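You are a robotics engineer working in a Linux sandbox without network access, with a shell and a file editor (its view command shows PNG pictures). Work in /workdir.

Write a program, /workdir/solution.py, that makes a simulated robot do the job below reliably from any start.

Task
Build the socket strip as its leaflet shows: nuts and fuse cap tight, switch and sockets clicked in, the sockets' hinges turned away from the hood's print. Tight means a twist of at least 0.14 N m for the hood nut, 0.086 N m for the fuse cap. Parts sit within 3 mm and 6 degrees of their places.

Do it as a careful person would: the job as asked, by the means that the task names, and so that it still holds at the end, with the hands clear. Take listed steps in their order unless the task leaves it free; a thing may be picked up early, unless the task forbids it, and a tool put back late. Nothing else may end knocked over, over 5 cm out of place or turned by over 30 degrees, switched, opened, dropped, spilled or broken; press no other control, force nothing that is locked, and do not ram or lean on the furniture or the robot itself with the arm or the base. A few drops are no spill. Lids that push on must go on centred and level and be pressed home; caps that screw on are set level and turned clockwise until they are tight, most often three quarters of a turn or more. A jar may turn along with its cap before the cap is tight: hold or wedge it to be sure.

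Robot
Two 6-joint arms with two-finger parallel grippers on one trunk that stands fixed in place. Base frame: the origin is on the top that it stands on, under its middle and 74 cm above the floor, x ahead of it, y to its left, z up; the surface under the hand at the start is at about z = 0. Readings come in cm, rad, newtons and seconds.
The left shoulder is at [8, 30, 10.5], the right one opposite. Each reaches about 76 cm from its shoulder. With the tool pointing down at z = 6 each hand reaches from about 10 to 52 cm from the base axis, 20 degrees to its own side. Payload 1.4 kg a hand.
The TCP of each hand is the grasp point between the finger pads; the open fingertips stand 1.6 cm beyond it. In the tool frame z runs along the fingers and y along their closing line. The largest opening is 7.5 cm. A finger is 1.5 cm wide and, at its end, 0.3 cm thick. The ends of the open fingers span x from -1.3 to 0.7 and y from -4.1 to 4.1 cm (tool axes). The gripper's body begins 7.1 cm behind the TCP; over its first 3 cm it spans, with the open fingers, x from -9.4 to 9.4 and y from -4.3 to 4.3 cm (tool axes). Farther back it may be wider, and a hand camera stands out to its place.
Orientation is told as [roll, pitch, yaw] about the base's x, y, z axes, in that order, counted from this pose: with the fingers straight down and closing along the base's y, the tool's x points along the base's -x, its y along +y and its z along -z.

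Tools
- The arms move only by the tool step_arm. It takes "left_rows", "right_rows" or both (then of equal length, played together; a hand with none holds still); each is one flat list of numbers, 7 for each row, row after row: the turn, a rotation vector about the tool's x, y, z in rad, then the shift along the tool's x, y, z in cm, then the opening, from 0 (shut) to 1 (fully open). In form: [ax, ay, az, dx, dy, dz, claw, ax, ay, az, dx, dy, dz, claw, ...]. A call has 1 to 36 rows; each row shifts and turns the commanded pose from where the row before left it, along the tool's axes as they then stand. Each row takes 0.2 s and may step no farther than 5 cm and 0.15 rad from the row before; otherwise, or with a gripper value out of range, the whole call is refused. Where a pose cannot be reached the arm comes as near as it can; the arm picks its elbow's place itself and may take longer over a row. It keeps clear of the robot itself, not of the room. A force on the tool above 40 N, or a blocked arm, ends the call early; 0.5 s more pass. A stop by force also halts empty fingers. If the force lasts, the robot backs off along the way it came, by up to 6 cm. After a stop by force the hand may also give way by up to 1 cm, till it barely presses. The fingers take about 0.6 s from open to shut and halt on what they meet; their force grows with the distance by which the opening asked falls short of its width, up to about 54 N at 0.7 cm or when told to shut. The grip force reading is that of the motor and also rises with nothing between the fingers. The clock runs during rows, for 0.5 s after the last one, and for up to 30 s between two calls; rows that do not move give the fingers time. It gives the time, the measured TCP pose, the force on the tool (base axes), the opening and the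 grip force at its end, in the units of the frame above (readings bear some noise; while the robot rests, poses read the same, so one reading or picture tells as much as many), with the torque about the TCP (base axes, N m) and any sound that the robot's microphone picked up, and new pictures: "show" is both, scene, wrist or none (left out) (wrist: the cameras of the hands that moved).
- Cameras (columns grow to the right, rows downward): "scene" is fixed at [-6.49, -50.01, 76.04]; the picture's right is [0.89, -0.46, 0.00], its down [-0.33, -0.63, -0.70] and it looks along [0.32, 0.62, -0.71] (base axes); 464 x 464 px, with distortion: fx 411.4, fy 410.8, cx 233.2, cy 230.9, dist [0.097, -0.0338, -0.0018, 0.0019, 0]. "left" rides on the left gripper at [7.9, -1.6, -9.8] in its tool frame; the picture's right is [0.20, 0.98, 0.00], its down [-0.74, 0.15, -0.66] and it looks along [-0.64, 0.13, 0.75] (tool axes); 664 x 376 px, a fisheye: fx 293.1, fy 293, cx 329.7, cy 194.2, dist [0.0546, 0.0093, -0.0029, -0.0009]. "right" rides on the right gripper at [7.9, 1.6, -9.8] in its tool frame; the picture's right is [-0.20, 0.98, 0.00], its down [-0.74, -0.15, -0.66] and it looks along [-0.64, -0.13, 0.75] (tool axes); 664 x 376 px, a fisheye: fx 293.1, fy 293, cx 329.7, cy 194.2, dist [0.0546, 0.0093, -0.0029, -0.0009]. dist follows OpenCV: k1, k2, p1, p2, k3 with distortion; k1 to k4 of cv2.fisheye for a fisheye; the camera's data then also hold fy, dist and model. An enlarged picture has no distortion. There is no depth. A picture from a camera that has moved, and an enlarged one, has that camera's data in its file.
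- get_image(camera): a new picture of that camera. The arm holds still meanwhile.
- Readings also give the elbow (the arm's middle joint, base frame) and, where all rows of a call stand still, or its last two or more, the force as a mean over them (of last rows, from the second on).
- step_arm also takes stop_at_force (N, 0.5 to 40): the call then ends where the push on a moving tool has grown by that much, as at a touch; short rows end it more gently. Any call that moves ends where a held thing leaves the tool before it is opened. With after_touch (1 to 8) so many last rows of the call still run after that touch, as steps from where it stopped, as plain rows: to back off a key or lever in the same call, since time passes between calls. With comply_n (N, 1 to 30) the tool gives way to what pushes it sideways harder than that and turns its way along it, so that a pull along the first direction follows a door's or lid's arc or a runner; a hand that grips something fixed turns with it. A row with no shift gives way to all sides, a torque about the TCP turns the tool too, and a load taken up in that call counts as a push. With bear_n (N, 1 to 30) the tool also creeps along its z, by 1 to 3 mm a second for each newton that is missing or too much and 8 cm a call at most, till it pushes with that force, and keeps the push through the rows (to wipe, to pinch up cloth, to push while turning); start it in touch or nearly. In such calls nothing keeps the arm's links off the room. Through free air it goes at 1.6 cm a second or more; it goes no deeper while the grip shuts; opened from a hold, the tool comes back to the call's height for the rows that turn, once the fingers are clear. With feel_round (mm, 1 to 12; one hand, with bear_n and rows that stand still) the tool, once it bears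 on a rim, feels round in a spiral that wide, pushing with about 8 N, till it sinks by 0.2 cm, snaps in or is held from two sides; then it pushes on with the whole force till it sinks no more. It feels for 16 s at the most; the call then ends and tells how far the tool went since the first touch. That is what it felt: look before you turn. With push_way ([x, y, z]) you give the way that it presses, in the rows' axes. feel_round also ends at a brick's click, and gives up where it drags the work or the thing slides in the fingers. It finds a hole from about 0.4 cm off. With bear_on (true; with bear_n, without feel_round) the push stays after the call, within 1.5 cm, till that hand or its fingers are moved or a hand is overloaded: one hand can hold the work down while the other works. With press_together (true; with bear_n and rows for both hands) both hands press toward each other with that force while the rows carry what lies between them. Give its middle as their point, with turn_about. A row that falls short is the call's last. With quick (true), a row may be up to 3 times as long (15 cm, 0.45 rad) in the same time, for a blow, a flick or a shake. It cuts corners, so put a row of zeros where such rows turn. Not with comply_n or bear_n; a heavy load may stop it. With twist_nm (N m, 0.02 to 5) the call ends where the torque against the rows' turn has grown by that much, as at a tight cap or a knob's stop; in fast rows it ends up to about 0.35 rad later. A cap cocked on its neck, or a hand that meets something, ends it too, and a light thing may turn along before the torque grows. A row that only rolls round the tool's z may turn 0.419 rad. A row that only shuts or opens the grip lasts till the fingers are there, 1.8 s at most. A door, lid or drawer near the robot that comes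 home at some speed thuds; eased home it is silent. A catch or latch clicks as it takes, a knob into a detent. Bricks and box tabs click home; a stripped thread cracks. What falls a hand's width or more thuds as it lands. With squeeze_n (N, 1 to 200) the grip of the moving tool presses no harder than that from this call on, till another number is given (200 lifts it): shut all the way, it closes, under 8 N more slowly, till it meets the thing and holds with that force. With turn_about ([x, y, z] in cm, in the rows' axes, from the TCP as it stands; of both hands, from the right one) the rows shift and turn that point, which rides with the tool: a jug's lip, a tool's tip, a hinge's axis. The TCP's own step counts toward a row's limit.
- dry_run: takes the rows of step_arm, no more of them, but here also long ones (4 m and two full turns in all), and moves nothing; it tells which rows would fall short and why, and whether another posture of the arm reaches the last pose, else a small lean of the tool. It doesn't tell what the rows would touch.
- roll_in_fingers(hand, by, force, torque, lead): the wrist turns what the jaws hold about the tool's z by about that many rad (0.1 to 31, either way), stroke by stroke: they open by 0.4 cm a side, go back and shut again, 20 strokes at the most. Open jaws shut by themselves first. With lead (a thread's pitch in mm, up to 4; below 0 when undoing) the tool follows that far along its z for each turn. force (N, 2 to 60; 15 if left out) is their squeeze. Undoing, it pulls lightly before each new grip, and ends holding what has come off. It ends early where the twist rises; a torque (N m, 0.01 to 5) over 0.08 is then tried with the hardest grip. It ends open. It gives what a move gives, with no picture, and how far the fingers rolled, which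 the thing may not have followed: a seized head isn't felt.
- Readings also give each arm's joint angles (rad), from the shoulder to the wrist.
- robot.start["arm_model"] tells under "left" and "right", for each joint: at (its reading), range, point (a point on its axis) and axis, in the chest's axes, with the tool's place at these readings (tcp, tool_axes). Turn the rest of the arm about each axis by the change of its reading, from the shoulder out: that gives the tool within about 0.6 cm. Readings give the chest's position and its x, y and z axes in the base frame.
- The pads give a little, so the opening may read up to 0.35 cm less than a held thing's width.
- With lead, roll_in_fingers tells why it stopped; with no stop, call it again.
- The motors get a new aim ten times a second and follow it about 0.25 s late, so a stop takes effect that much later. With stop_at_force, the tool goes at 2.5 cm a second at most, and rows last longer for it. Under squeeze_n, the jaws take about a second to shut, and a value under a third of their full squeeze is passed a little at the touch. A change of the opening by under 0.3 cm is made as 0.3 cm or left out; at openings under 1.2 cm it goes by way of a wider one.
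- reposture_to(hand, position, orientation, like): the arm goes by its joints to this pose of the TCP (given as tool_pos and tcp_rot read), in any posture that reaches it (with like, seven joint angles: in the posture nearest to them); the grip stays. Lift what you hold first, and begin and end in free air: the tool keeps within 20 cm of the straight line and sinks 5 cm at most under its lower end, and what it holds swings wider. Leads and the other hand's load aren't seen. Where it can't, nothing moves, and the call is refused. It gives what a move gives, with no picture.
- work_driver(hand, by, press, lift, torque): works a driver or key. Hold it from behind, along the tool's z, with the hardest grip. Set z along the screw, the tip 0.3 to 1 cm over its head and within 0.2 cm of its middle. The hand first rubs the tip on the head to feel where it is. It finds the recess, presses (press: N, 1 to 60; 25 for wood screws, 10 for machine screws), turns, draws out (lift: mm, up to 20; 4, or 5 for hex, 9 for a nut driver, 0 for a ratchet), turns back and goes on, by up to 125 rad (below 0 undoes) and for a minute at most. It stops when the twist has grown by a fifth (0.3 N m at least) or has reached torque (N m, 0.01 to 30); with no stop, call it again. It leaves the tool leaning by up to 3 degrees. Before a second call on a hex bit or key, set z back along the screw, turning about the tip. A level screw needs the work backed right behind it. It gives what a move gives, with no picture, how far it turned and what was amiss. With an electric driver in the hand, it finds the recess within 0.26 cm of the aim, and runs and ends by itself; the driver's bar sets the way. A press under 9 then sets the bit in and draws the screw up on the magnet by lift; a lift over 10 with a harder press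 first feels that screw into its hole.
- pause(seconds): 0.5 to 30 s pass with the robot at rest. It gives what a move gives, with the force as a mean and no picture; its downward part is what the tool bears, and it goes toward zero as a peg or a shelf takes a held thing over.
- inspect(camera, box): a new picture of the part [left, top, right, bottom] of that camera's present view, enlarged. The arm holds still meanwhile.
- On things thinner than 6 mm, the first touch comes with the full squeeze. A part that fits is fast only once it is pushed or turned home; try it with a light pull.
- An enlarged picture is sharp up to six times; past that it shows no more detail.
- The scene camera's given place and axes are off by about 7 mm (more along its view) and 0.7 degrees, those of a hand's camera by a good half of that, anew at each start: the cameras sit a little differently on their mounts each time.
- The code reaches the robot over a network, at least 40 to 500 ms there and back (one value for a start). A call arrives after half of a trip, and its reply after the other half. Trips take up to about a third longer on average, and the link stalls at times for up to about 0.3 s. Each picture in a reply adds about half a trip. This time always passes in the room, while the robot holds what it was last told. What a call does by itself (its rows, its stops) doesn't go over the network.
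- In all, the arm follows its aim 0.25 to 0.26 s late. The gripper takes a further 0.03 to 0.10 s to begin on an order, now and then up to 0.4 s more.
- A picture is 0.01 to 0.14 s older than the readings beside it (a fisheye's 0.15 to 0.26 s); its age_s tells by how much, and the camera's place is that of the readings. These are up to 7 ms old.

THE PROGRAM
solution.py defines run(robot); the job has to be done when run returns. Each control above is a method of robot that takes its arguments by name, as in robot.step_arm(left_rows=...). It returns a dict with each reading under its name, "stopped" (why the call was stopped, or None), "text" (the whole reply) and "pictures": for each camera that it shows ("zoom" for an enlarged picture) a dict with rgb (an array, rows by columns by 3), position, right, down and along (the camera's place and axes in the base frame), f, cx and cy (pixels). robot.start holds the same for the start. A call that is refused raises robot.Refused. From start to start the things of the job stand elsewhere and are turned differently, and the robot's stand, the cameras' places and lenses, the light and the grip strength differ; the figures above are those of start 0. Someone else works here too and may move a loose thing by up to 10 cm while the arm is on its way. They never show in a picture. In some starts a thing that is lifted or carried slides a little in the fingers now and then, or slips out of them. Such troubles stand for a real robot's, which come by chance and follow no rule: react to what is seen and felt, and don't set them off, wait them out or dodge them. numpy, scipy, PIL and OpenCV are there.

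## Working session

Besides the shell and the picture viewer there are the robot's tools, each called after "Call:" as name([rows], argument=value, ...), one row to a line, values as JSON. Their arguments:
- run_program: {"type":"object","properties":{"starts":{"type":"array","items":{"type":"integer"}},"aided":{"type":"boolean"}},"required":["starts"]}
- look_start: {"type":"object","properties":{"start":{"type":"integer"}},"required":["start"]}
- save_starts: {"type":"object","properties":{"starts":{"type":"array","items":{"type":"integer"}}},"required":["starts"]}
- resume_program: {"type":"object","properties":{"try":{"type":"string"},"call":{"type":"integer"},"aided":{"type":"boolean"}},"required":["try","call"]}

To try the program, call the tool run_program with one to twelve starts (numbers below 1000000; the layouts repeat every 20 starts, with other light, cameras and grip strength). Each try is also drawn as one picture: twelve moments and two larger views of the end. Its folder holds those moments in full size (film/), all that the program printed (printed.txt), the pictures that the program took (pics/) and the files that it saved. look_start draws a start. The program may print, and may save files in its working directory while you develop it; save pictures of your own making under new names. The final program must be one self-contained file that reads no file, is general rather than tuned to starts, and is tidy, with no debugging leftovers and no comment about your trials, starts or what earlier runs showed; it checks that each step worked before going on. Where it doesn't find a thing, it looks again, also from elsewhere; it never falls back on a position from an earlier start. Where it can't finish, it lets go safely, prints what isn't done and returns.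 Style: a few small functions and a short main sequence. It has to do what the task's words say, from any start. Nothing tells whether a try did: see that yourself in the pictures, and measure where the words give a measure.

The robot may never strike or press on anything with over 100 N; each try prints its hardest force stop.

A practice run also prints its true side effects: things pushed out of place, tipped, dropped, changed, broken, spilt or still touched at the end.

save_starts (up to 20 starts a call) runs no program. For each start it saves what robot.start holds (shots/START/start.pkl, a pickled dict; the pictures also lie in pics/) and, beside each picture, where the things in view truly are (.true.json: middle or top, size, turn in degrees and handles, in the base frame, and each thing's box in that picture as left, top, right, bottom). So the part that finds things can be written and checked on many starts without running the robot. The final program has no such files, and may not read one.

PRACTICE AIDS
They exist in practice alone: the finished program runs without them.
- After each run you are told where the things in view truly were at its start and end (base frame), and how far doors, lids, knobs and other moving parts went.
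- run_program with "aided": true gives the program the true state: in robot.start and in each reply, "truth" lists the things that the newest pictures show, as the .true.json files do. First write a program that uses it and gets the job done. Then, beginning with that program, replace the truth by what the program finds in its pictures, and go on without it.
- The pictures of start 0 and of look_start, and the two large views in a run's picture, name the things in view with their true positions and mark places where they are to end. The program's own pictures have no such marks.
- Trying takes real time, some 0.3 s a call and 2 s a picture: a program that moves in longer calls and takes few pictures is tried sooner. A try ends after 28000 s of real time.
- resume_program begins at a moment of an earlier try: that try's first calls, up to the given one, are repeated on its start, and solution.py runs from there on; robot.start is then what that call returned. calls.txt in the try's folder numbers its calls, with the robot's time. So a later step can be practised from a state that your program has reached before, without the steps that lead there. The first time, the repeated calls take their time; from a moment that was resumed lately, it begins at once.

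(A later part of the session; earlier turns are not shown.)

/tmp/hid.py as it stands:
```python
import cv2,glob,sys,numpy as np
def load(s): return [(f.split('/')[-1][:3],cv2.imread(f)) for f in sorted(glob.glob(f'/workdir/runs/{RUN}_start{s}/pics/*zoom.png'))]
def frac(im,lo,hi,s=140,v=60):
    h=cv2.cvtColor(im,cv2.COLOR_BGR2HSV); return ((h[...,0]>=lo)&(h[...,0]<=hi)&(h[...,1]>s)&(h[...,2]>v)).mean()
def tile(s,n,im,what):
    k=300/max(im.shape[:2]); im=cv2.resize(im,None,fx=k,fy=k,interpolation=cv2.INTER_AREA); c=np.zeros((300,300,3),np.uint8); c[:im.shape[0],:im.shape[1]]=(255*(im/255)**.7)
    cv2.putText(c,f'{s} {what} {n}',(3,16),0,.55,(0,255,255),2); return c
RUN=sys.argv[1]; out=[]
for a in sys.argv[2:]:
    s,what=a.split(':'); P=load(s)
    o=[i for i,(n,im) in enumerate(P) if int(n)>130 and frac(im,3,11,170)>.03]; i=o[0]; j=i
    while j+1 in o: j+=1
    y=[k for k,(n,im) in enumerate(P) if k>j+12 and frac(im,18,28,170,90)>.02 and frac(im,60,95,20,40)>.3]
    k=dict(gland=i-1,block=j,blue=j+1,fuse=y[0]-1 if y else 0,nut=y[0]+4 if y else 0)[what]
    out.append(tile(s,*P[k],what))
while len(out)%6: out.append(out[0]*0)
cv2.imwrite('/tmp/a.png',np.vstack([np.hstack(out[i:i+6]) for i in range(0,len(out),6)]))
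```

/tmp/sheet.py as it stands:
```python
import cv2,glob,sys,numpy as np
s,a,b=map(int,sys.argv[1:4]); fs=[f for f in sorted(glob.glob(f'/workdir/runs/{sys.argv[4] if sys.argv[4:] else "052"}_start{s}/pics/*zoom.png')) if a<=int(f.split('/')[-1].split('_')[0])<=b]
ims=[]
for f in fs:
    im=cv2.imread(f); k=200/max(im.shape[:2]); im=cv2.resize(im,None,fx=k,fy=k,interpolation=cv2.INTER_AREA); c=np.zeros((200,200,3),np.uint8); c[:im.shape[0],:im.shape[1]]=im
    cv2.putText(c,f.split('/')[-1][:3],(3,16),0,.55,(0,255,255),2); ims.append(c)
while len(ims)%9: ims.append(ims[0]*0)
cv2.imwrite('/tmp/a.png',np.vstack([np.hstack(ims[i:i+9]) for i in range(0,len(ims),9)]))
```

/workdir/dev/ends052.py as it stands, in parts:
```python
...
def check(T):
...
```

Call:
run_program(starts=[413,424,425,426,427,428,429,430,431,432,433,434])

```text
start 413: the program ran to its end; ended at 1649 s after 747 calls; force stops 0; side effects: none; picture: runs/054_start413/film.png
truly, at the start (base frame, cm): strip base middle [32.9, 29.7, 2.9], turned -87.0 degrees; brown bus bar middle [31.2, 60.1, 0.7], turned -178.0 degrees; green bus bar middle [12.8, 49.8, 0.7], turned -121.0 degrees; blue bus bar middle [52.3, 49.4, 0.7], turned 98.0 degrees; terminal block middle [29.6, 50.0, 0.8], turned 175.0 degrees; strip gland middle [15.6, 25.3, 1.2], turned -63.0 degrees; strip hood middle [42.8, 30.2, 1.9], turned -88.0 degrees; cartridge fuse middle [44.2, 52.6, 2.0], turned -119.0 degrees; hood nut middle [15.1, 30.9, 0.6], turned -69.0 degrees; hood nut middle [51.9, 25.8, 0.6], turned 173.0 degrees; snap-in socket middle [23.0, 13.9, 1.8], turned 80.0 degrees; snap-in socket middle [34.9, 7.9, 1.8], turned -78.0 degrees; snap-in socket middle [46.2, 6.0, 1.8], turned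 -148.0 degrees; rocker switch middle [23.3, 44.0, 1.4], turned -31.0 degrees; fuse cap middle [22.8, 38.2, 0.8], turned 143.0 degrees; breaker box cover middle [45.2, -34.0, 3.8], turned -90.0 degrees
truly, at the end (base frame, cm): strip base middle [32.4, 29.5, 2.9], turned -81.0 degrees; brown bus bar middle [31.1, 25.1, 1.0], turned 99.0 degrees; green bus bar middle [33.1, 25.4, 1.0], turned 99.0 degrees; blue bus bar middle [35.1, 25.7, 1.0], turned 99.0 degrees; terminal block middle [31.4, 35.6, 1.1], turned 99.0 degrees; strip gland middle [29.8, 45.7, 1.5], turned -171.0 degrees; strip hood middle [32.4, 29.5, 2.2], turned -81.0 degrees; cartridge fuse middle [31.0, 38.8, 4.0], turned 36.0 degrees; hood nut middle [34.6, 15.7, 4.7], turned 53.0 degrees; hood nut middle [30.4, 42.4, 4.7], turned -46.0 degrees; snap-in socket middle [34.1, 19.9, 3.5], turned -81.0 degrees; snap-in socket middle [33.2, 25.4, 3.5], turned -81.0 degrees; snap-in socket middle [32.3, 30.9, 3.5], turned -81.0 degrees; rocker switch middle [31.5, 35.6, 3.8], turned -81.0 degrees; fuse cap middle [30.9, 38.8, 5.1], turned 144.0 degrees; socket lid middle [32.1, 30.9, 5.2], turned to -0.0 degrees (shut 0.0, open 115.0)
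truly, parts that move: socket lid turns from 0 (shut) to 115 (open) degrees: -0 at the start, -0 to -0 on the way, -0 at the end
The socket strip is built.

start 424: the program ran to its end; ended at 1675 s after 708 calls; force stops 0; side effects: none; picture: runs/054_start424/film.png
truly, at the start (base frame, cm): strip base middle [31.8, 21.9, 2.9], turned -103.0 degrees; brown bus bar middle [28.2, 44.5, 0.7], turned -4.0 degrees; green bus bar middle [53.3, 39.6, 0.7], turned -93.0 degrees; blue bus bar middle [28.6, 40.4, 0.7], turned 1.0 degrees; terminal block middle [52.4, 25.7, 0.8], turned -65.0 degrees; strip gland middle [48.0, 43.9, 1.2], turned -70.0 degrees; strip hood middle [44.7, 21.4, 1.9], turned -89.0 degrees; cartridge fuse middle [41.0, 44.7, 2.0], turned -91.0 degrees; hood nut middle [19.3, -7.3, 0.6], turned -107.0 degrees; hood nut middle [49.8, 1.3, 0.6], turned 76.0 degrees; snap-in socket middle [24.6, 0.0, 1.8], turned 76.0 degrees; snap-in socket middle [15.8, 3.5, 1.8], turned 177.0 degrees; snap-in socket middle [40.1, -8.3, 1.8], turned 71.0 degrees; rocker switch middle [10.0, 43.6, 1.4], turned -172.0 degrees; fuse cap middle [53.6, 12.9, 0.8], turned -38.0 degrees; rail nut middle [40.3, -20.5, 0.9], turned -90.0 degrees
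truly, at the end (base frame, cm): strip base middle [30.5, 21.6, 2.9], turned -97.0 degrees; brown bus bar middle [28.1, 17.7, 1.0], turned -97.0 degrees; green bus bar middle [30.1, 17.4, 1.0], turned 83.0 degrees; blue bus bar middle [32.0, 17.1, 1.0], turned -97.0 degrees; terminal block middle [31.3, 27.7, 1.1], turned -97.0 degrees; strip gland middle [32.6, 37.8, 1.5], turned 173.0 degrees; strip hood middle [30.6, 21.5, 2.2], turned -97.0 degrees; cartridge fuse middle [31.7, 30.9, 4.0], turned 50.0 degrees; hood nut middle [32.1, 34.5, 4.7], turned 131.0 degrees; hood nut middle [28.8, 7.7, 4.7], turned 17.0 degrees; snap-in socket middle [29.4, 11.8, 3.5], turned -97.0 degrees; snap-in socket middle [30.8, 22.9, 3.5], turned -98.0 degrees; snap-in socket middle [30.1, 17.4, 3.5], turned -97.0 degrees; rocker switch middle [31.3, 27.7, 3.8], turned -97.0 degrees; fuse cap middle [31.7, 30.9, 5.1], turned -150.0 degrees; socket lid middle [30.6, 22.9, 5.2], turned to -0.0 degrees (shut 0.0, open 115.0)
truly, parts that move: socket lid turns from 0 (shut) to 115 (open) degrees: -0 at the start, -0 to -0 on the way, -0 at the end
The socket strip is built.

start 425: the program ran to its end; ended at 1692 s after 672 calls; force stops 0; side effects: none; picture: runs/054_start425/film.png
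truly, at the start (base frame, cm): strip base middle [32.6, 12.3, 2.9], turned -96.0 degrees; brown bus bar middle [27.4, 35.1, 0.7], turned 22.0 degrees; green bus bar middle [53.5, 37.8, 0.7], turned 92.0 degrees; blue bus bar middle [53.5, 13.2, 0.7], turned 91.0 degrees; terminal block middle [28.9, 43.2, 0.8], turned 63.0 degrees; strip gland middle [18.1, 7.3, 1.2], turned 61.0 degrees; strip hood middle [45.3, 10.7, 1.9], turned -86.0 degrees; cartridge fuse middle [46.2, 30.8, 2.0], turned -85.0 degrees; hood nut middle [22.5, -17.4, 0.6], turned 30.0 degrees; hood nut middle [24.1, 14.3, 0.6], turned 106.0 degrees; snap-in socket middle [12.8, -8.2, 1.8], turned 77.0 degrees; snap-in socket middle [51.4, -14.7, 1.8], turned -39.0 degrees; snap-in socket middle [33.3, -13.9, 1.8], turned 74.0 degrees; rocker switch middle [26.4, -11.8, 1.4], turned 78.0 degrees; fuse cap middle [19.1, 21.7, 0.8], turned 51.0 degrees; rail nut middle [40.3, -30.5, 0.9], turned -90.0 degrees
truly, at the end (base frame, cm): strip base middle [32.5, 12.0, 2.9], turned -89.0 degrees; brown bus bar middle [30.5, 7.8, 1.0], turned -89.0 degrees; green bus bar middle [32.6, 7.8, 1.0], turned -89.0 degrees; blue bus bar middle [34.6, 7.9, 1.0], turned 91.0 degrees; terminal block middle [32.3, 18.3, 1.1], turned 91.0 degrees; strip hood middle [32.5, 12.1, 2.2], turned -89.0 degrees; cartridge fuse middle [32.2, 21.4, 4.0], turned 62.0 degrees; hood nut middle [32.2, 25.0, 4.7], turned -87.0 degrees; hood nut middle [32.8, -2.0, 4.7], turned -114.0 degrees; snap-in socket middle [32.7, 7.9, 3.5], turned -89.0 degrees; snap-in socket middle [32.5, 13.5, 3.5], turned -89.0 degrees; snap-in socket middle [32.8, 2.3, 3.5], turned -89.0 degrees; rocker switch middle [32.3, 18.3, 3.8], turned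 -89.0 degrees; fuse cap middle [32.3, 21.4, 5.1], turned -21.0 degrees; mounting rail middle [29.8, -37.0, 0.4], turned 0.0 degrees; slide-in gland middle [33.0, -30.5, 1.2], turned -90.0 degrees
truly, parts that move: socket lid turns from 0 (shut) to 115 (open) degrees: -0 at the start, -0 to -0 on the way, -0 at the end
The socket strip is built.

start 426: the program ran to its end; ended at 1459 s after 637 calls; force stops 0; side effects: none; picture: runs/054_start426/film.png
truly, at the start (base frame, cm): strip base middle [31.9, 11.2, 2.9], turned -87.0 degrees; brown bus bar middle [28.0, 37.7, 0.7], turned -1.0 degrees; green bus bar middle [39.0, 40.6, 0.7], turned 88.0 degrees; blue bus bar middle [29.3, 32.2, 0.7], turned 14.0 degrees; terminal block middle [15.5, 35.4, 0.8], turned -38.0 degrees; strip gland middle [21.9, 5.5, 1.2], turned -63.0 degrees; strip hood middle [44.0, 9.6, 1.9], turned -87.0 degrees; cartridge fuse middle [52.5, 27.8, 2.0], turned -108.0 degrees; hood nut middle [19.7, 11.4, 0.6], turned -116.0 degrees; hood nut middle [15.7, 7.1, 0.6], turned -82.0 degrees; snap-in socket middle [23.2, -12.1, 1.8], turned 94.0 degrees; snap-in socket middle [14.9, -15.2, 1.8], turned 106.0 degrees; snap-in socket middle [39.4, -12.9, 1.8], turned 83.0 degrees; rocker switch middle [21.2, 24.5, 1.4], turned -131.0 degrees; fuse cap middle [21.0, -3.8, 0.8], turned 26.0 degrees; rail nut middle [40.3, -30.5, 0.9], turned -90.0 degrees
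truly, at the end (base frame, cm): strip base middle [31.6, 10.5, 2.9], turned -84.0 degrees; brown bus bar middle [30.0, 6.1, 1.0], turned -85.0 degrees; green bus bar middle [32.0, 6.3, 1.0], turned -85.0 degrees; blue bus bar middle [34.0, 6.5, 1.0], turned -85.0 degrees; strip hood middle [31.6, 10.5, 2.2], turned -85.0 degrees; cartridge fuse middle [30.6, 19.9, 4.0], turned -119.0 degrees; hood nut middle [32.9, -3.4, 4.7], turned 21.0 degrees; hood nut middle [30.3, 23.4, 4.7], turned 110.0 degrees; snap-in socket middle [31.5, 11.9, 3.5], turned -85.0 degrees; snap-in socket middle [32.6, 0.8, 3.5], turned -85.0 degrees; snap-in socket middle [32.1, 6.3, 3.5], turned -85.0 degrees; rocker switch middle [31.0, 16.7, 3.8], turned -84.0 degrees; fuse cap middle [30.7, 19.9, 5.1], turned -164.0 degrees; mounting rail middle [29.8, -37.0, 0.4], turned 0.0 degrees; slide-in gland middle [33.0, -30.5, 1.2], turned -90.0 degrees; earth bar middle [26.3, -27.5, 1.1], turned -90.0 degrees
truly, parts that move: socket lid turns from 0 (shut) to 115 (open) degrees: -0 at the start, -0 to -0 on the way, -0 at the end
The socket strip is built.

start 427: the program ran to its end; ended at 1564 s after 692 calls; force stops 0; side effects: none; picture: runs/054_start427/film.png
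truly, at the start (base frame, cm): strip base middle [32.5, 13.1, 2.9], turned -96.0 degrees; brown bus bar middle [36.0, 41.4, 0.7], turned -119.0 degrees; green bus bar middle [49.3, 40.1, 0.7], turned 13.0 degrees; blue bus bar middle [21.2, 34.0, 0.7], turned 13.0 degrees; terminal block middle [13.4, -5.4, 0.8], turned -16.0 degrees; strip gland middle [22.5, 19.8, 1.2], turned 58.0 degrees; strip hood middle [44.2, 10.9, 1.9], turned -89.0 degrees; cartridge fuse middle [44.4, 30.7, 2.0], turned -100.0 degrees; hood nut middle [18.1, 3.5, 0.6], turned 54.0 degrees; hood nut middle [20.0, 12.6, 0.6], turned 119.0 degrees; snap-in socket middle [38.8, -9.7, 1.8], turned -167.0 degrees; snap-in socket middle [53.1, -17.9, 1.8], turned 68.0 degrees; snap-in socket middle [1.8, -11.6, 1.8], turned -110.0 degrees; rocker switch middle [16.4, -13.0, 1.4], turned 53.0 degrees; fuse cap middle [47.4, -11.4, 0.8], turned -54.0 degrees; rail nut middle [40.3, -30.5, 0.9], turned -90.0 degrees
truly, at the end (base frame, cm): strip base middle [33.5, 12.4, 2.9], turned -91.0 degrees; brown bus bar middle [31.4, 8.2, 1.0], turned 89.0 degrees; green bus bar middle [33.4, 8.2, 1.0], turned -91.0 degrees; blue bus bar middle [35.4, 8.2, 1.0], turned 89.0 degrees; strip hood middle [33.5, 12.4, 2.2], turned -91.0 degrees; cartridge fuse middle [33.6, 21.9, 4.0], turned 86.0 degrees; hood nut middle [33.3, -1.6, 4.7], turned -167.0 degrees; hood nut middle [33.6, 25.4, 4.7], turned 179.0 degrees; snap-in socket middle [33.5, 8.2, 3.5], turned -91.0 degrees; snap-in socket middle [33.6, 13.8, 3.5], turned -91.0 degrees; snap-in socket middle [33.4, 2.6, 3.5], turned -91.0 degrees; rocker switch middle [33.6, 18.6, 3.8], turned -91.0 degrees; fuse cap middle [33.6, 21.8, 5.1],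 turned 20.0 degrees; mounting rail middle [29.8, -37.0, 0.4], turned 0.0 degrees; slide-in gland middle [33.0, -30.5, 1.2], turned -90.0 degrees; earth bar middle [26.3, -27.5, 1.1], turned -90.0 degrees
truly, parts that move: socket lid turns from 0 (shut) to 115 (open) degrees: -0 at the start, -0 to -0 on the way, -0 at the end
The socket strip is built.

start 428: the program ran to its end; ended at 1445 s after 660 calls; force stops 0; side effects: none; picture: runs/054_start428/film.png
truly, at the start (base frame, cm): strip base middle [32.8, 29.9, 2.9], turned -90.0 degrees; brown bus bar middle [31.9, 55.6, 0.7], turned 8.0 degrees; green bus bar middle [28.8, 59.5, 0.7], turned 0.0 degrees; blue bus bar middle [23.1, 50.9, 0.7], turned -5.0 degrees; terminal block middle [13.6, 41.9, 0.8], turned 116.0 degrees; strip gland middle [15.5, 26.2, 1.2], turned 17.0 degrees; strip hood middle [47.6, 30.7, 1.9], turned -90.0 degrees; cartridge fuse middle [44.1, 53.2, 2.0], turned -88.0 degrees; hood nut middle [17.5, -0.6, 0.6], turned -118.0 degrees; hood nut middle [45.6, 4.2, 0.6], turned 142.0 degrees; snap-in socket middle [12.7, 8.0, 1.8], turned -140.0 degrees; snap-in socket middle [37.7, 7.0, 1.8], turned -174.0 degrees; snap-in socket middle [21.9, 14.8, 1.8], turned 84.0 degrees; rocker switch middle [37.6, 63.5, 1.4], turned -108.0 degrees; fuse cap middle [17.7, 32.1, 0.8], turned 5.0 degrees; breaker box cover middle [45.2, -34.0, 3.8], turned -90.0 degrees
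truly, at the end (base frame, cm): strip base middle [32.1, 29.9, 2.9], turned -83.0 degrees; brown bus bar middle [30.6, 25.5, 1.0], turned -83.0 degrees; green bus bar middle [32.6, 25.7, 1.0], turned -83.0 degrees; blue bus bar middle [34.6, 26.0, 1.0], turned -83.0 degrees; terminal block middle [31.3, 36.0, 1.1], turned 97.0 degrees; strip gland middle [30.0, 46.1, 1.5], turned -173.0 degrees; strip hood middle [32.1, 29.9, 2.2], turned -83.0 degrees; cartridge fuse middle [30.9, 39.2, 4.0], turned -87.0 degrees; hood nut middle [33.8, 16.0, 4.7], turned 136.0 degrees; hood nut middle [30.5, 42.8, 4.7], turned 21.0 degrees; snap-in socket middle [33.4, 20.2, 3.5], turned -83.0 degrees; snap-in socket middle [32.0, 31.3, 3.5], turned -83.0 degrees; snap-in socket middle [32.7, 25.7, 3.5], turned -83.0 degrees; rocker switch middle [31.3, 36.1, 3.8], turned -84.0 degrees; fuse cap middle [30.9, 39.2, 5.1], turned -28.0 degrees; socket lid middle [31.8, 31.3, 5.2], turned to -0.0 degrees (shut 0.0, open 115.0)
truly, parts that move: socket lid turns from 0 (shut) to 115 (open) degrees: -0 at the start, -0 to -0 on the way, -0 at the end
The socket strip is built.

start 429: the program ran to its end; ended at 1770 s after 699 calls; force stops 0; side effects: none; picture: runs/054_start429/film.png
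truly, at the start (base frame, cm): strip base middle [33.6, 31.6, 2.9], turned -95.0 degrees; brown bus bar middle [35.7, 61.9, 0.7], turned 108.0 degrees; green bus bar middle [13.2, 49.1, 0.7], turned 81.0 degrees; blue bus bar middle [30.2, 52.0, 0.7], turned 4.0 degrees; terminal block middle [12.1, 37.2, 0.8], turned -1.0 degrees; strip gland middle [45.7, 59.7, 1.2], turned 39.0 degrees; strip hood middle [46.5, 26.1, 1.9], turned -97.0 degrees; cartridge fuse middle [43.6, 49.7, 2.0], turned -78.0 degrees; hood nut middle [22.6, 42.3, 0.6], turned -72.0 degrees; hood nut middle [12.0, 23.0, 0.6], turned 19.0 degrees; snap-in socket middle [13.6, 5.9, 1.8], turned -166.0 degrees; snap-in socket middle [22.6, 6.3, 1.8], turned -55.0 degrees; snap-in socket middle [22.0, 33.0, 1.8], turned 90.0 degrees; rocker switch middle [18.5, 24.5, 1.4], turned 132.0 degrees; fuse cap middle [33.0, 9.0, 0.8], turned -81.0 degrees; breaker box cover middle [45.2, -34.0, 3.8], turned -90.0 degrees
truly, at the end (base frame, cm): strip base middle [33.3, 30.4, 2.9], turned -91.0 degrees; brown bus bar middle [31.3, 26.2, 1.0], turned -91.0 degrees; green bus bar middle [33.2, 26.2, 1.0], turned 89.0 degrees; blue bus bar middle [35.2, 26.1, 1.0], turned 89.0 degrees; terminal block middle [33.4, 36.6, 1.1], turned 89.0 degrees; strip gland middle [33.5, 46.8, 1.5], turned 179.0 degrees; strip hood middle [33.2, 30.4, 2.2], turned -90.0 degrees; hood nut middle [33.4, 43.4, 4.7], turned 129.0 degrees; hood nut middle [33.1, 16.4, 4.7], turned 162.0 degrees; snap-in socket middle [33.3, 31.8, 3.5], turned -91.0 degrees; snap-in socket middle [33.3, 26.2, 3.5], turned -91.0 degrees; snap-in socket middle [33.3, 20.6, 3.5], turned -90.0 degrees; rocker switch middle [33.3, 36.6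, 3.8], turned -91.0 degrees; fuse cap middle [33.3, 39.8, 5.1], turned 116.0 degrees; socket lid middle [33.1, 31.8, 5.2], turned to -0.0 degrees (shut 0.0, open 115.0); socket lid middle [33.1, 26.2, 5.2], turned to -0.0 degrees (shut 0.0, open 115.0)
truly, parts that move: socket lid turns from 0 (shut) to 115 (open) degrees: -0 at the start, -0 to -0 on the way, -0 at the end; socket lid turns from 0 (shut) to 115 (open) degrees: -0 at the start, -0 to -0 on the way, -0 at the end; socket lid turns from 0 (shut) to 115 (open) degrees: -0 at the start, -0 to -0 on the way, -0 at the end
block: the block has not gone home
The socket strip is built.

start 430: the program ran to its end; ended at 1482 s after 637 calls; force stops 0; side effects: none; picture: runs/054_start430/film.png
truly, at the start (base frame, cm): strip base middle [31.8, 11.5, 2.9], turned -90.0 degrees; brown bus bar middle [22.2, 35.4, 0.7], turned 2.0 degrees; green bus bar middle [26.5, 39.8, 0.7], turned 0.0 degrees; blue bus bar middle [31.5, 30.3, 0.7], turned -4.0 degrees; terminal block middle [15.9, 8.3, 0.8], turned 13.0 degrees; strip gland middle [46.2, 30.1, 1.2], turned 177.0 degrees; strip hood middle [46.5, 6.4, 1.9], turned -98.0 degrees; cartridge fuse middle [52.3, 28.5, 2.0], turned -102.0 degrees; hood nut middle [24.3, -21.0, 0.6], turned -102.0 degrees; hood nut middle [20.0, 12.9, 0.6], turned 169.0 degrees; snap-in socket middle [15.5, -11.8, 1.8], turned 33.0 degrees; snap-in socket middle [34.9, -18.0, 1.8], turned -109.0 degrees; snap-in socket middle [23.1, 3.7, 1.8], turned 105.0 degrees; rocker switch middle [21.0, 23.7, 1.4], turned -112.0 degrees; fuse cap middle [24.6, 11.0, 0.8], turned 64.0 degrees; rail nut middle [40.3, -30.5, 0.9], turned -90.0 degrees
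truly, at the end (base frame, cm): strip base middle [31.1, 10.9, 2.9], turned -89.0 degrees; brown bus bar middle [29.2, 6.6, 1.0], turned 91.0 degrees; green bus bar middle [31.3, 6.7, 1.0], turned -89.0 degrees; blue bus bar middle [33.2, 6.7, 1.0], turned -89.0 degrees; strip gland middle [30.8, 27.3, 1.5], turned -179.0 degrees; strip hood middle [31.1, 10.9, 2.2], turned -89.0 degrees; cartridge fuse middle [30.9, 20.3, 4.0], turned -122.0 degrees; hood nut middle [31.4, -3.1, 4.7], turned 103.0 degrees; hood nut middle [30.8, 23.9, 4.7], turned 42.0 degrees; snap-in socket middle [31.4, 1.1, 3.5], turned -89.0 degrees; snap-in socket middle [31.1, 12.3, 3.5], turned -89.0 degrees; snap-in socket middle [31.3, 6.7, 3.5], turned -89.0 degrees; rocker switch middle [30.9, 17.1, 3.8], turned -89.0 degrees; fuse cap middle [30.9, 20.3, 5.1], turned 53.0 degrees; mounting rail middle [29.8, -37.0, 0.4], turned 0.0 degrees; slide-in gland middle [33.0, -30.5, 1.2], turned -90.0 degrees
truly, parts that move: socket lid turns from 0 (shut) to 115 (open) degrees: -0 at the start, -0 to -0 on the way, -0 at the end
The socket strip is built.

start 431: the program ran to its end; ended at 1700 s after 750 calls; force stops 0; side effects: none; picture: runs/054_start431/film.png
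truly, at the start (base frame, cm): strip base middle [31.8, 11.5, 2.9], turned -90.0 degrees; brown bus bar middle [29.4, 43.8, 0.7], turned -180.0 degrees; green bus bar middle [25.4, 38.7, 0.7], turned -175.0 degrees; blue bus bar middle [15.0, 23.5, 0.7], turned 111.0 degrees; terminal block middle [35.2, 32.8, 0.8], turned 133.0 degrees; strip gland middle [48.3, 41.1, 1.2], turned 104.0 degrees; strip hood middle [43.3, 11.5, 1.9], turned -90.0 degrees; cartridge fuse middle [43.3, 34.0, 2.0], turned -90.0 degrees; hood nut middle [52.2, -4.7, 0.6], turned 167.0 degrees; hood nut middle [46.8, -7.2, 0.6], turned 80.0 degrees; snap-in socket middle [13.4, -8.0, 1.8], turned -177.0 degrees; snap-in socket middle [17.0, -15.7, 1.8], turned -119.0 degrees; snap-in socket middle [40.1, -17.2, 1.8], turned 152.0 degrees; rocker switch middle [50.5, 9.5, 1.4], turned 123.0 degrees; fuse cap middle [24.4, -4.2, 0.8], turned 126.0 degrees; rail nut middle [40.3, -30.5, 0.9], turned -90.0 degrees
truly, at the end (base frame, cm): strip base middle [31.7, 11.3, 2.9], turned -88.0 degrees; brown bus bar middle [29.9, 7.0, 1.0], turned 92.0 degrees; green bus bar middle [31.9, 7.1, 1.0], turned 92.0 degrees; terminal block middle [31.6, 17.5, 1.1], turned 92.0 degrees; strip gland middle [31.3, 27.7, 1.5], turned -178.0 degrees; strip hood middle [31.8, 11.3, 2.2], turned -88.0 degrees; cartridge fuse middle [31.4, 20.7, 4.0], turned 89.0 degrees; hood nut middle [32.2, -2.7, 4.7], turned -168.0 degrees; hood nut middle [31.3, 24.3, 4.7], turned -16.0 degrees; snap-in socket middle [32.1, 1.5, 3.5], turned -89.0 degrees; snap-in socket middle [31.8, 12.7, 3.5], turned -89.0 degrees; snap-in socket middle [32.0, 7.1, 3.5], turned -88.0 degrees; rocker switch middle [31.6, 17.5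, 3.8], turned -89.0 degrees; fuse cap middle [31.4, 20.7, 5.1], turned -37.0 degrees; mounting rail middle [29.8, -37.0, 0.4], turned 0.0 degrees; slide-in gland middle [33.0, -30.5, 1.2], turned -90.0 degrees
truly, parts that move: socket lid turns from 0 (shut) to 115 (open) degrees: -0 at the start, -0 to -0 on the way, -0 at the end
The socket strip is built.

start 432: the program ran to its end; ended at 1951 s after 805 calls; force stops 0; side effects: none; picture: runs/054_start432/film.png
truly, at the start (base frame, cm): strip base middle [31.0, 28.4, 2.9], turned 106.0 degrees; brown bus bar middle [28.8, 55.5, 0.7], turned 0.0 degrees; green bus bar middle [42.6, 60.1, 0.7], turned -6.0 degrees; blue bus bar middle [16.6, 52.7, 0.7], turned -71.0 degrees; terminal block middle [30.3, 50.9, 0.8], turned 32.0 degrees; strip gland middle [9.6, 45.4, 1.2], turned -16.0 degrees; strip hood middle [43.3, 31.5, 1.9], turned -90.0 degrees; cartridge fuse middle [41.6, 51.1, 2.0], turned -104.0 degrees; hood nut middle [53.3, 27.9, 0.6], turned -160.0 degrees; hood nut middle [53.6, 19.1, 0.6], turned -82.0 degrees; snap-in socket middle [17.6, 31.8, 1.8], turned 159.0 degrees; snap-in socket middle [14.0, 20.0, 1.8], turned -178.0 degrees; snap-in socket middle [30.8, 6.8, 1.8], turned -105.0 degrees; rocker switch middle [12.1, 6.5, 1.4], turned -91.0 degrees; fuse cap middle [47.4, 11.9, 0.8], turned 152.0 degrees; breaker box cover middle [45.2, -34.0, 3.8], turned -90.0 degrees
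truly, at the end (base frame, cm): strip base middle [31.7, 29.1, 2.9], turned 109.0 degrees; brown bus bar middle [32.3, 33.7, 1.0], turned -71.0 degrees; green bus bar middle [30.4, 33.1, 1.0], turned -71.0 degrees; blue bus bar middle [28.5, 32.4, 1.0], turned 109.0 degrees; terminal block middle [33.8, 23.3, 1.1], turned -71.0 degrees; strip gland middle [37.1, 13.7, 1.5], turned 19.0 degrees; strip hood middle [31.7, 29.2, 2.2], turned 109.0 degrees; cartridge fuse middle [34.8, 20.3, 4.0], turned 16.0 degrees; hood nut middle [36.0, 16.9, 4.7], turned -95.0 degrees; hood nut middle [27.1, 42.4, 4.7], turned 109.0 degrees; snap-in socket middle [30.3, 33.1, 3.5], turned 110.0 degrees; snap-in socket middle [28.4, 38.4, 3.5], turned 110.0 degrees; snap-in socket middle [32.1, 27.8, 3.5], turned 110.0 degrees; rocker switch middle [33.8, 23.3, 3.8], turned 109.0 degrees; fuse cap middle [34.8, 20.3, 5.1], turned 117.0 degrees; socket lid middle [28.6, 38.5, 5.2], turned to -0.0 degrees (shut 0.0, open 115.0)
truly, parts that move: socket lid turns from 0 (shut) to 115 (open) degrees: -0 at the start, -0 to -0 on the way, -0 at the end
nut: the left fingers missed their grip
nut: the left hand does not get to its grip
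nut: the left hand does not get to its grip
The socket strip is built.

start 433: the program ran to its end; ended at 1652 s after 735 calls; force stops 0; side effects: none; picture: runs/054_start433/film.png
truly, at the start (base frame, cm): strip base middle [32.9, 29.7, 2.9], turned -87.0 degrees; brown bus bar middle [31.2, 60.1, 0.7], turned -178.0 degrees; green bus bar middle [12.8, 49.8, 0.7], turned -121.0 degrees; blue bus bar middle [52.3, 49.4, 0.7], turned 98.0 degrees; terminal block middle [29.6, 50.0, 0.8], turned 175.0 degrees; strip gland middle [15.6, 25.3, 1.2], turned -63.0 degrees; strip hood middle [42.8, 30.2, 1.9], turned -88.0 degrees; cartridge fuse middle [44.2, 52.6, 2.0], turned -119.0 degrees; hood nut middle [15.1, 30.9, 0.6], turned -69.0 degrees; hood nut middle [51.9, 25.8, 0.6], turned 173.0 degrees; snap-in socket middle [23.0, 13.9, 1.8], turned 80.0 degrees; snap-in socket middle [34.9, 7.9, 1.8], turned -78.0 degrees; snap-in socket middle [46.2, 6.0, 1.8], turned -148.0 degrees; rocker switch middle [23.3, 44.0, 1.4], turned -31.0 degrees; fuse cap middle [22.8, 38.2, 0.8], turned 143.0 degrees; breaker box cover middle [45.2, -34.0, 3.8], turned -90.0 degrees
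truly, at the end (base frame, cm): strip base middle [31.4, 28.6, 2.9], turned -79.0 degrees; brown bus bar middle [30.2, 24.2, 1.0], turned 102.0 degrees; green bus bar middle [32.2, 24.6, 1.0], turned 101.0 degrees; blue bus bar middle [34.1, 25.0, 1.0], turned 101.0 degrees; terminal block middle [30.1, 34.8, 1.1], turned 101.0 degrees; strip gland middle [28.1, 44.7, 1.5], turned -169.0 degrees; strip hood middle [31.4, 28.7, 2.2], turned -79.0 degrees; cartridge fuse middle [29.5, 37.9, 4.0], turned 8.0 degrees; hood nut middle [28.8, 41.4, 4.7], turned 139.0 degrees; hood nut middle [34.1, 14.9, 4.7], turned -110.0 degrees; snap-in socket middle [33.4, 19.1, 3.5], turned -78.0 degrees; snap-in socket middle [32.3, 24.6, 3.5], turned -78.0 degrees; snap-in socket middle [31.2, 30.1, 3.5], turned -79.0 degrees; rocker switch middle [30.2, 34.8, 3.8], turned -78.0 degrees; fuse cap middle [29.5, 37.9, 5.1], turned 67.0 degrees; socket lid middle [31.0, 30.0, 5.2], turned to -0.0 degrees (shut 0.0, open 115.0)
truly, parts that move: socket lid turns from 0 (shut) to 115 (open) degrees: -0 at the start, -0 to -0 on the way, -0 at the end
The socket strip is built.

start 434: the program ran to its end; ended at 1747 s after 701 calls; force stops 0; side effects: none; picture: runs/054_start434/film.png
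truly, at the start (base frame, cm): strip base middle [32.6, 12.3, 2.9], turned -88.0 degrees; brown bus bar middle [20.3, 36.8, 0.7], turned 17.0 degrees; green bus bar middle [18.5, 7.3, 0.7], turned -104.0 degrees; blue bus bar middle [29.7, 31.1, 0.7], turned -5.0 degrees; terminal block middle [25.3, 14.7, 0.8], turned 161.0 degrees; strip gland middle [35.1, 36.7, 1.2], turned -4.0 degrees; strip hood middle [44.7, 11.4, 1.9], turned -86.0 degrees; cartridge fuse middle [42.3, 36.0, 2.0], turned -86.0 degrees; hood nut middle [12.7, 2.8, 0.6], turned -46.0 degrees; hood nut middle [52.5, 4.3, 0.6], turned -86.0 degrees; snap-in socket middle [24.8, -19.6, 1.8], turned 174.0 degrees; snap-in socket middle [29.3, -11.8, 1.8], turned -110.0 degrees; snap-in socket middle [43.5, -16.5, 1.8], turned 129.0 degrees; rocker switch middle [13.1, 12.3, 1.4], turned -85.0 degrees; fuse cap middle [24.4, 25.6, 0.8], turned -55.0 degrees; rail nut middle [40.3, -30.5, 0.9], turned -90.0 degrees
truly, at the end (base frame, cm): strip base middle [31.8, 12.8, 2.9], turned -86.0 degrees; brown bus bar middle [30.0, 8.5, 1.0], turned -86.0 degrees; blue bus bar middle [34.0, 8.8, 1.0], turned -86.0 degrees; terminal block middle [31.3, 19.0, 1.1], turned 94.0 degrees; strip gland middle [30.6, 29.1, 1.5], turned -176.0 degrees; strip hood middle [31.7, 12.8, 2.2], turned -86.0 degrees; cartridge fuse middle [31.0, 22.2, 4.0], turned 89.0 degrees; hood nut middle [32.8, -1.2, 4.7], turned 164.0 degrees; hood nut middle [30.8, 25.8, 4.7], turned 172.0 degrees; snap-in socket middle [32.5, 3.0, 3.5], turned -86.0 degrees; snap-in socket middle [32.1, 8.6, 3.5], turned -86.0 degrees; snap-in socket middle [31.7, 14.2, 3.5], turned -86.0 degrees; rocker switch middle [31.3, 19.0, 3.8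], turned -85.0 degrees; fuse cap middle [31.1, 22.2, 5.1], turned 87.0 degrees; mounting rail middle [29.8, -37.0, 0.4], turned 0.0 degrees; slide-in gland middle [33.0, -30.5, 1.2], turned -90.0 degrees
truly, parts that move: socket lid turns from 0 (shut) to 115 (open) degrees: -0 at the start, -0 to -0 on the way, -0 at the end
The socket strip is built.
```

```bash
cd /workdir && cat > dev/ends054.py <<'E'
from ends052 import check
check({
413:"base 32.4 29.5 2.9 -81;brown 31.1 25.1 1.0 99;green 33.1 25.4 1.0 99;blue 35.1 25.7 1.0 99;block 31.4 35.6 1.1 99;gland 29.8 45.7 1.5 -171;hood 32.4 29.5 2.2 -81;fuse 31.0 38.8 4.0 0;nut 34.6 15.7 4.7 0;nut 30.4 42.4 4.7 0;socket 34.1 19.9 3.5 -81;socket 33.2 25.4 3.5 -81;socket 32.3 30.9 3.5 -81;switch 31.5 35.6 3.8 -81;cap 30.9 38.8 5.1 0",
424:"base 30.5 21.6 2.9 -97;brown 28.1 17.7 1.0 -97;green 30.1 17.4 1.0 83;blue 32.0 17.1 1.0 -97;block 31.3 27.7 1.1 -97;gland 32.6 37.8 1.5 173;hood 30.6 21.5 2.2 -97;fuse 31.7 30.9 4.0 0;nut 32.1 34.5 4.7 0;nut 28.8 7.7 4.7 0;socket 29.4 11.8 3.5 -97;socket 30.8 22.9 3.5 -98;socket 30.1 17.4 3.5 -97;switch 31.3 27.7 3.8 -97;cap 31.7 30.9 5.1 0",
425:"base 32.5 12.0 2.9 -89;brown 30.5 7.8 1.0 -89;green 32.6 7.8 1.0 -89;blue 34.6 7.9 1.0 91;block 32.3 18.3 1.1 91;hood 32.5 12.1 2.2 -89;fuse 32.2 21.4 4.0 0;nut 32.2 25.0 4.7 0;nut 32.8 -2.0 4.7 0;socket 32.7 7.9 3.5 -89;socket 32.5 13.5 3.5 -89;socket 32.8 2.3 3.5 -89;switch 32.3 18.3 3.8 -89;cap 32.3 21.4 5.1 0",
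426:"base 31.6 10.5 2.9 -84;brown 30.0 6.1 1.0 -85;green 32.0 6.3 1.0 -85;blue 34.0 6.5 1.0 -85;hood 31.6 10.5 2.2 -85;fuse 30.6 19.9 4.0 0;nut 32.9 -3.4 4.7 0;nut 30.3 23.4 4.7 0;socket 31.5 11.9 3.5 -85;socket 32.6 0.8 3.5 -85;socket 32.1 6.3 3.5 -85;switch 31.0 16.7 3.8 -84;cap 30.7 19.9 5.1 0",
427:"base 33.5 12.4 2.9 -91;brown 31.4 8.2 1.0 89;green 33.4 8.2 1.0 -91;blue 35.4 8.2 1.0 89;hood 33.5 12.4 2.2 -91;fuse 33.6 21.9 4.0 0;nut 33.3 -1.6 4.7 0;nut 33.6 25.4 4.7 0;socket 33.5 8.2 3.5 -91;socket 33.6 13.8 3.5 -91;socket 33.4 2.6 3.5 -91;switch 33.6 18.6 3.8 -91;cap 33.6 21.8 5.1 0",
428:"base 32.1 29.9 2.9 -83;brown 30.6 25.5 1.0 -83;green 32.6 25.7 1.0 -83;blue 34.6 26.0 1.0 -83;block 31.3 36.0 1.1 97;gland 30.0 46.1 1.5 -173;hood 32.1 29.9 2.2 -83;fuse 30.9 39.2 4.0 0;nut 33.8 16.0 4.7 0;nut 30.5 42.8 4.7 0;socket 33.4 20.2 3.5 -83;socket 32.0 31.3 3.5 -83;socket 32.7 25.7 3.5 -83;switch 31.3 36.1 3.8 -84;cap 30.9 39.2 5.1 0",
429:"base 33.3 30.4 2.9 -91;brown 31.3 26.2 1.0 -91;green 33.2 26.2 1.0 89;blue 35.2 26.1 1.0 89;block 33.4 36.6 1.1 89;gland 33.5 46.8 1.5 179;hood 33.2 30.4 2.2 -90;nut 33.4 43.4 4.7 0;nut 33.1 16.4 4.7 0;socket 33.3 31.8 3.5 -91;socket 33.3 26.2 3.5 -91;socket 33.3 20.6 3.5 -90;switch 33.3 36.6 3.8 -91;cap 33.3 39.8 5.1 0",
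430:"base 31.1 10.9 2.9 -89;brown 29.2 6.6 1.0 91;green 31.3 6.7 1.0 -89;blue 33.2 6.7 1.0 -89;gland 30.8 27.3 1.5 -179;hood 31.1 10.9 2.2 -89;fuse 30.9 20.3 4.0 0;nut 31.4 -3.1 4.7 0;nut 30.8 23.9 4.7 0;socket 31.4 1.1 3.5 -89;socket 31.1 12.3 3.5 -89;socket 31.3 6.7 3.5 -89;switch 30.9 17.1 3.8 -89;cap 30.9 20.3 5.1 0",
431:"base 31.7 11.3 2.9 -88;brown 29.9 7.0 1.0 92;green 31.9 7.1 1.0 92;block 31.6 17.5 1.1 92;gland 31.3 27.7 1.5 -178;hood 31.8 11.3 2.2 -88;fuse 31.4 20.7 4.0 0;nut 32.2 -2.7 4.7 0;nut 31.3 24.3 4.7 0;socket 32.1 1.5 3.5 -89;socket 31.8 12.7 3.5 -89;socket 32.0 7.1 3.5 -88;switch 31.6 17.5 3.8 -89;cap 31.4 20.7 5.1 0",
432:"base 31.7 29.1 2.9 109;brown 32.3 33.7 1.0 -71;green 30.4 33.1 1.0 -71;blue 28.5 32.4 1.0 109;block 33.8 23.3 1.1 -71;gland 37.1 13.7 1.5 19;hood 31.7 29.2 2.2 109;fuse 34.8 20.3 4.0 0;nut 36.0 16.9 4.7 0;nut 27.1 42.4 4.7 0;socket 30.3 33.1 3.5 110;socket 28.4 38.4 3.5 110;socket 32.1 27.8 3.5 110;switch 33.8 23.3 3.8 109;cap 34.8 20.3 5.1 0",
433:"base 31.4 28.6 2.9 -79;brown 30.2 24.2 1.0 102;green 32.2 24.6 1.0 101;blue 34.1 25.0 1.0 101;block 30.1 34.8 1.1 101;gland 28.1 44.7 1.5 -169;hood 31.4 28.7 2.2 -79;fuse 29.5 37.9 4.0 0;nut 28.8 41.4 4.7 0;nut 34.1 14.9 4.7 0;socket 33.4 19.1 3.5 -78;socket 32.3 24.6 3.5 -78;socket 31.2 30.1 3.5 -79;switch 30.2 34.8 3.8 -78;cap 29.5 37.9 5.1 0",
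434:"base 31.8 12.8 2.9 -86;brown 30.0 8.5 1.0 -86;blue 34.0 8.8 1.0 -86;block 31.3 19.0 1.1 94;gland 30.6 29.1 1.5 -176;hood 31.7 12.8 2.2 -86;fuse 31.0 22.2 4.0 0;nut 32.8 -1.2 4.7 0;nut 30.8 25.8 4.7 0;socket 32.5 3.0 3.5 -86;socket 32.1 8.6 3.5 -86;socket 31.7 14.2 3.5 -86;switch 31.3 19.0 3.8 -85;cap 31.1 22.2 5.1 0"})
E
(cd dev && python3 ends054.py); sed -i 's/while j+1 in o: j+=1/while j+1 in o or j+2 in o and j+3 in o: j+=1/; s/o=\[i for i,(n,im) in enumerate(P) if int(n)>130 and frac(im,3,11,170)>.03\]/o=[i for i,(n,im) in enumerate(P) if int(n)>130 and frac(im[200:460,200:460],3,11,170)>.12]/' /tmp/hid.py; python3 /tmp/hid.py 054 425:gland 426:gland 426:block 427:gland 427:block 429:fuse 430:block 431:block 434:block && cp /tmp/a.png /tmp/b1.png; python3 /tmp/sheet.py 432 235 400 054; python3 -c "
import cv2,numpy as np
cv2.imwrite('/tmp/a.png',np.vstack([cv2.imread(f) for f in ('/tmp/b1.png','/tmp/a.png')]))"; cmp solution.py runs/054_start434/solution.py && echo "solution.py is the tested file"; grep -nE "open\(|pickle|truth|import " solution.py
```

```text
413 worst 1.8 mm (socket) worst turn 0 deg not listed: []
424 worst 1.6 mm (socket) worst turn 1 deg not listed: []
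425 worst 1.6 mm (socket) worst turn 0 deg not listed: ['gland']
426 worst 1.7 mm (nut) worst turn 1 deg not listed: ['block', 'gland']
427 worst 1.3 mm (nut) worst turn 0 deg not listed: ['block', 'gland']
428 worst 1.1 mm (gland) worst turn 1 deg not listed: []
429 worst 1.7 mm (socket) worst turn 1 deg not listed: ['fuse']
430 worst 1.3 mm (socket) worst turn 0 deg not listed: ['block']
431 worst 1.8 mm (gland) worst turn 1 deg not listed: ['blue']
432 worst 1.1 mm (socket) worst turn 1 deg not listed: []
433 worst 1.9 mm (gland) worst turn 1 deg not listed: []
434 worst 1.5 mm (fuse) worst turn 1 deg not listed: ['green']
solution.py is the tested file
7:import contextlib
8:import functools
9:import itertools
10:from collections import namedtuple
12:import cv2
13:import numpy as np
14:from scipy.spatial import ConvexHull
15:from scipy.spatial.transform import Rotation
```

View /tmp/a.png

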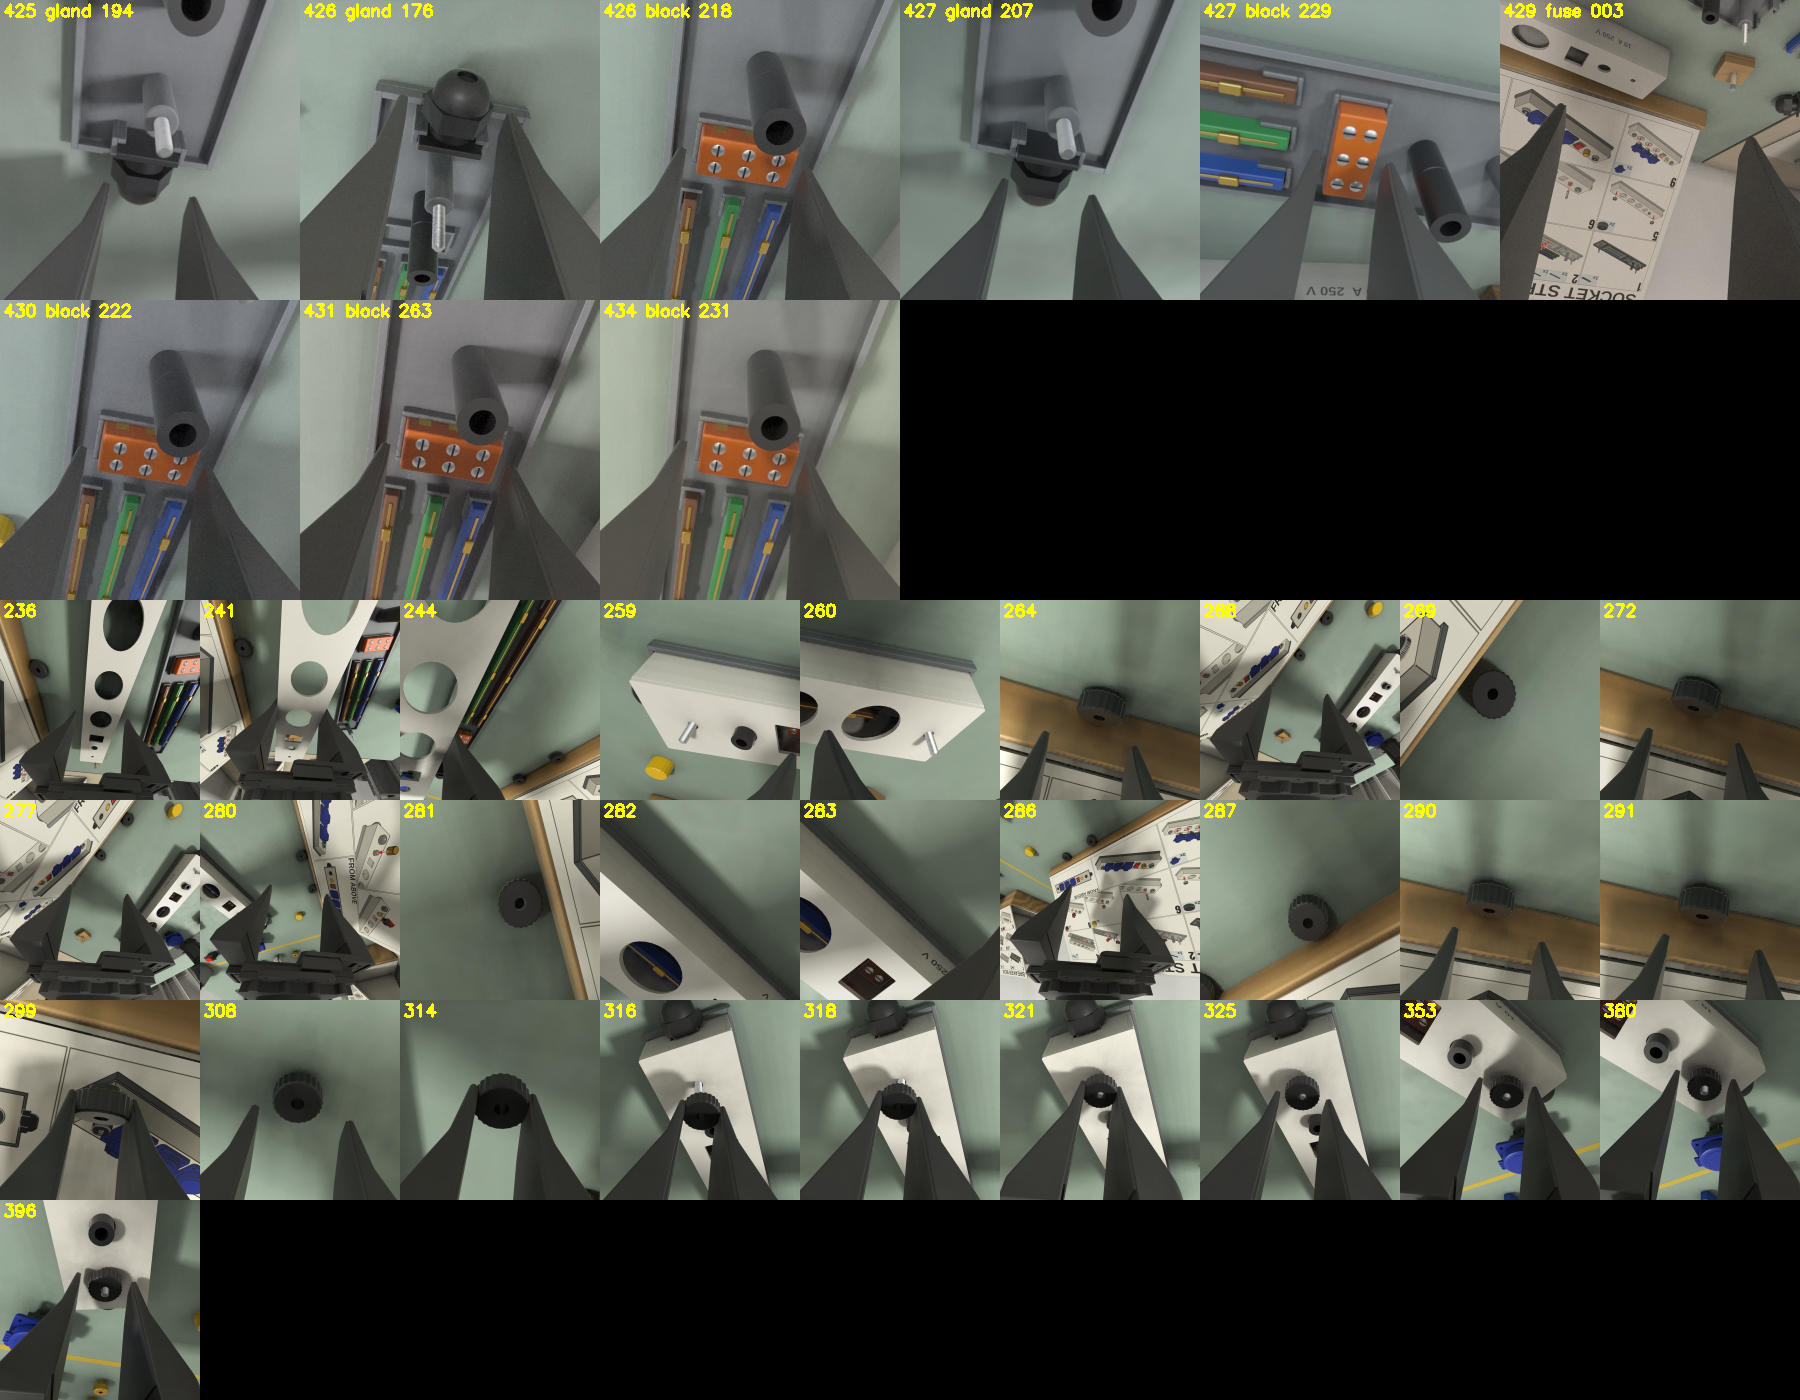

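```bash
cd /workdir && python3 /tmp/sheet.py 429 490 545 054 && cp /tmp/a.png /tmp/b1.png; python3 /tmp/sheet.py 432 400 500 054; python3 -c "
import cv2,numpy as np
cv2.imwrite('/tmp/a.png',np.vstack([cv2.imread(f) for f in ('/tmp/b1.png','/tmp/a.png')]))"; wc -l solution.py
```

```text
2172 solution.py
```

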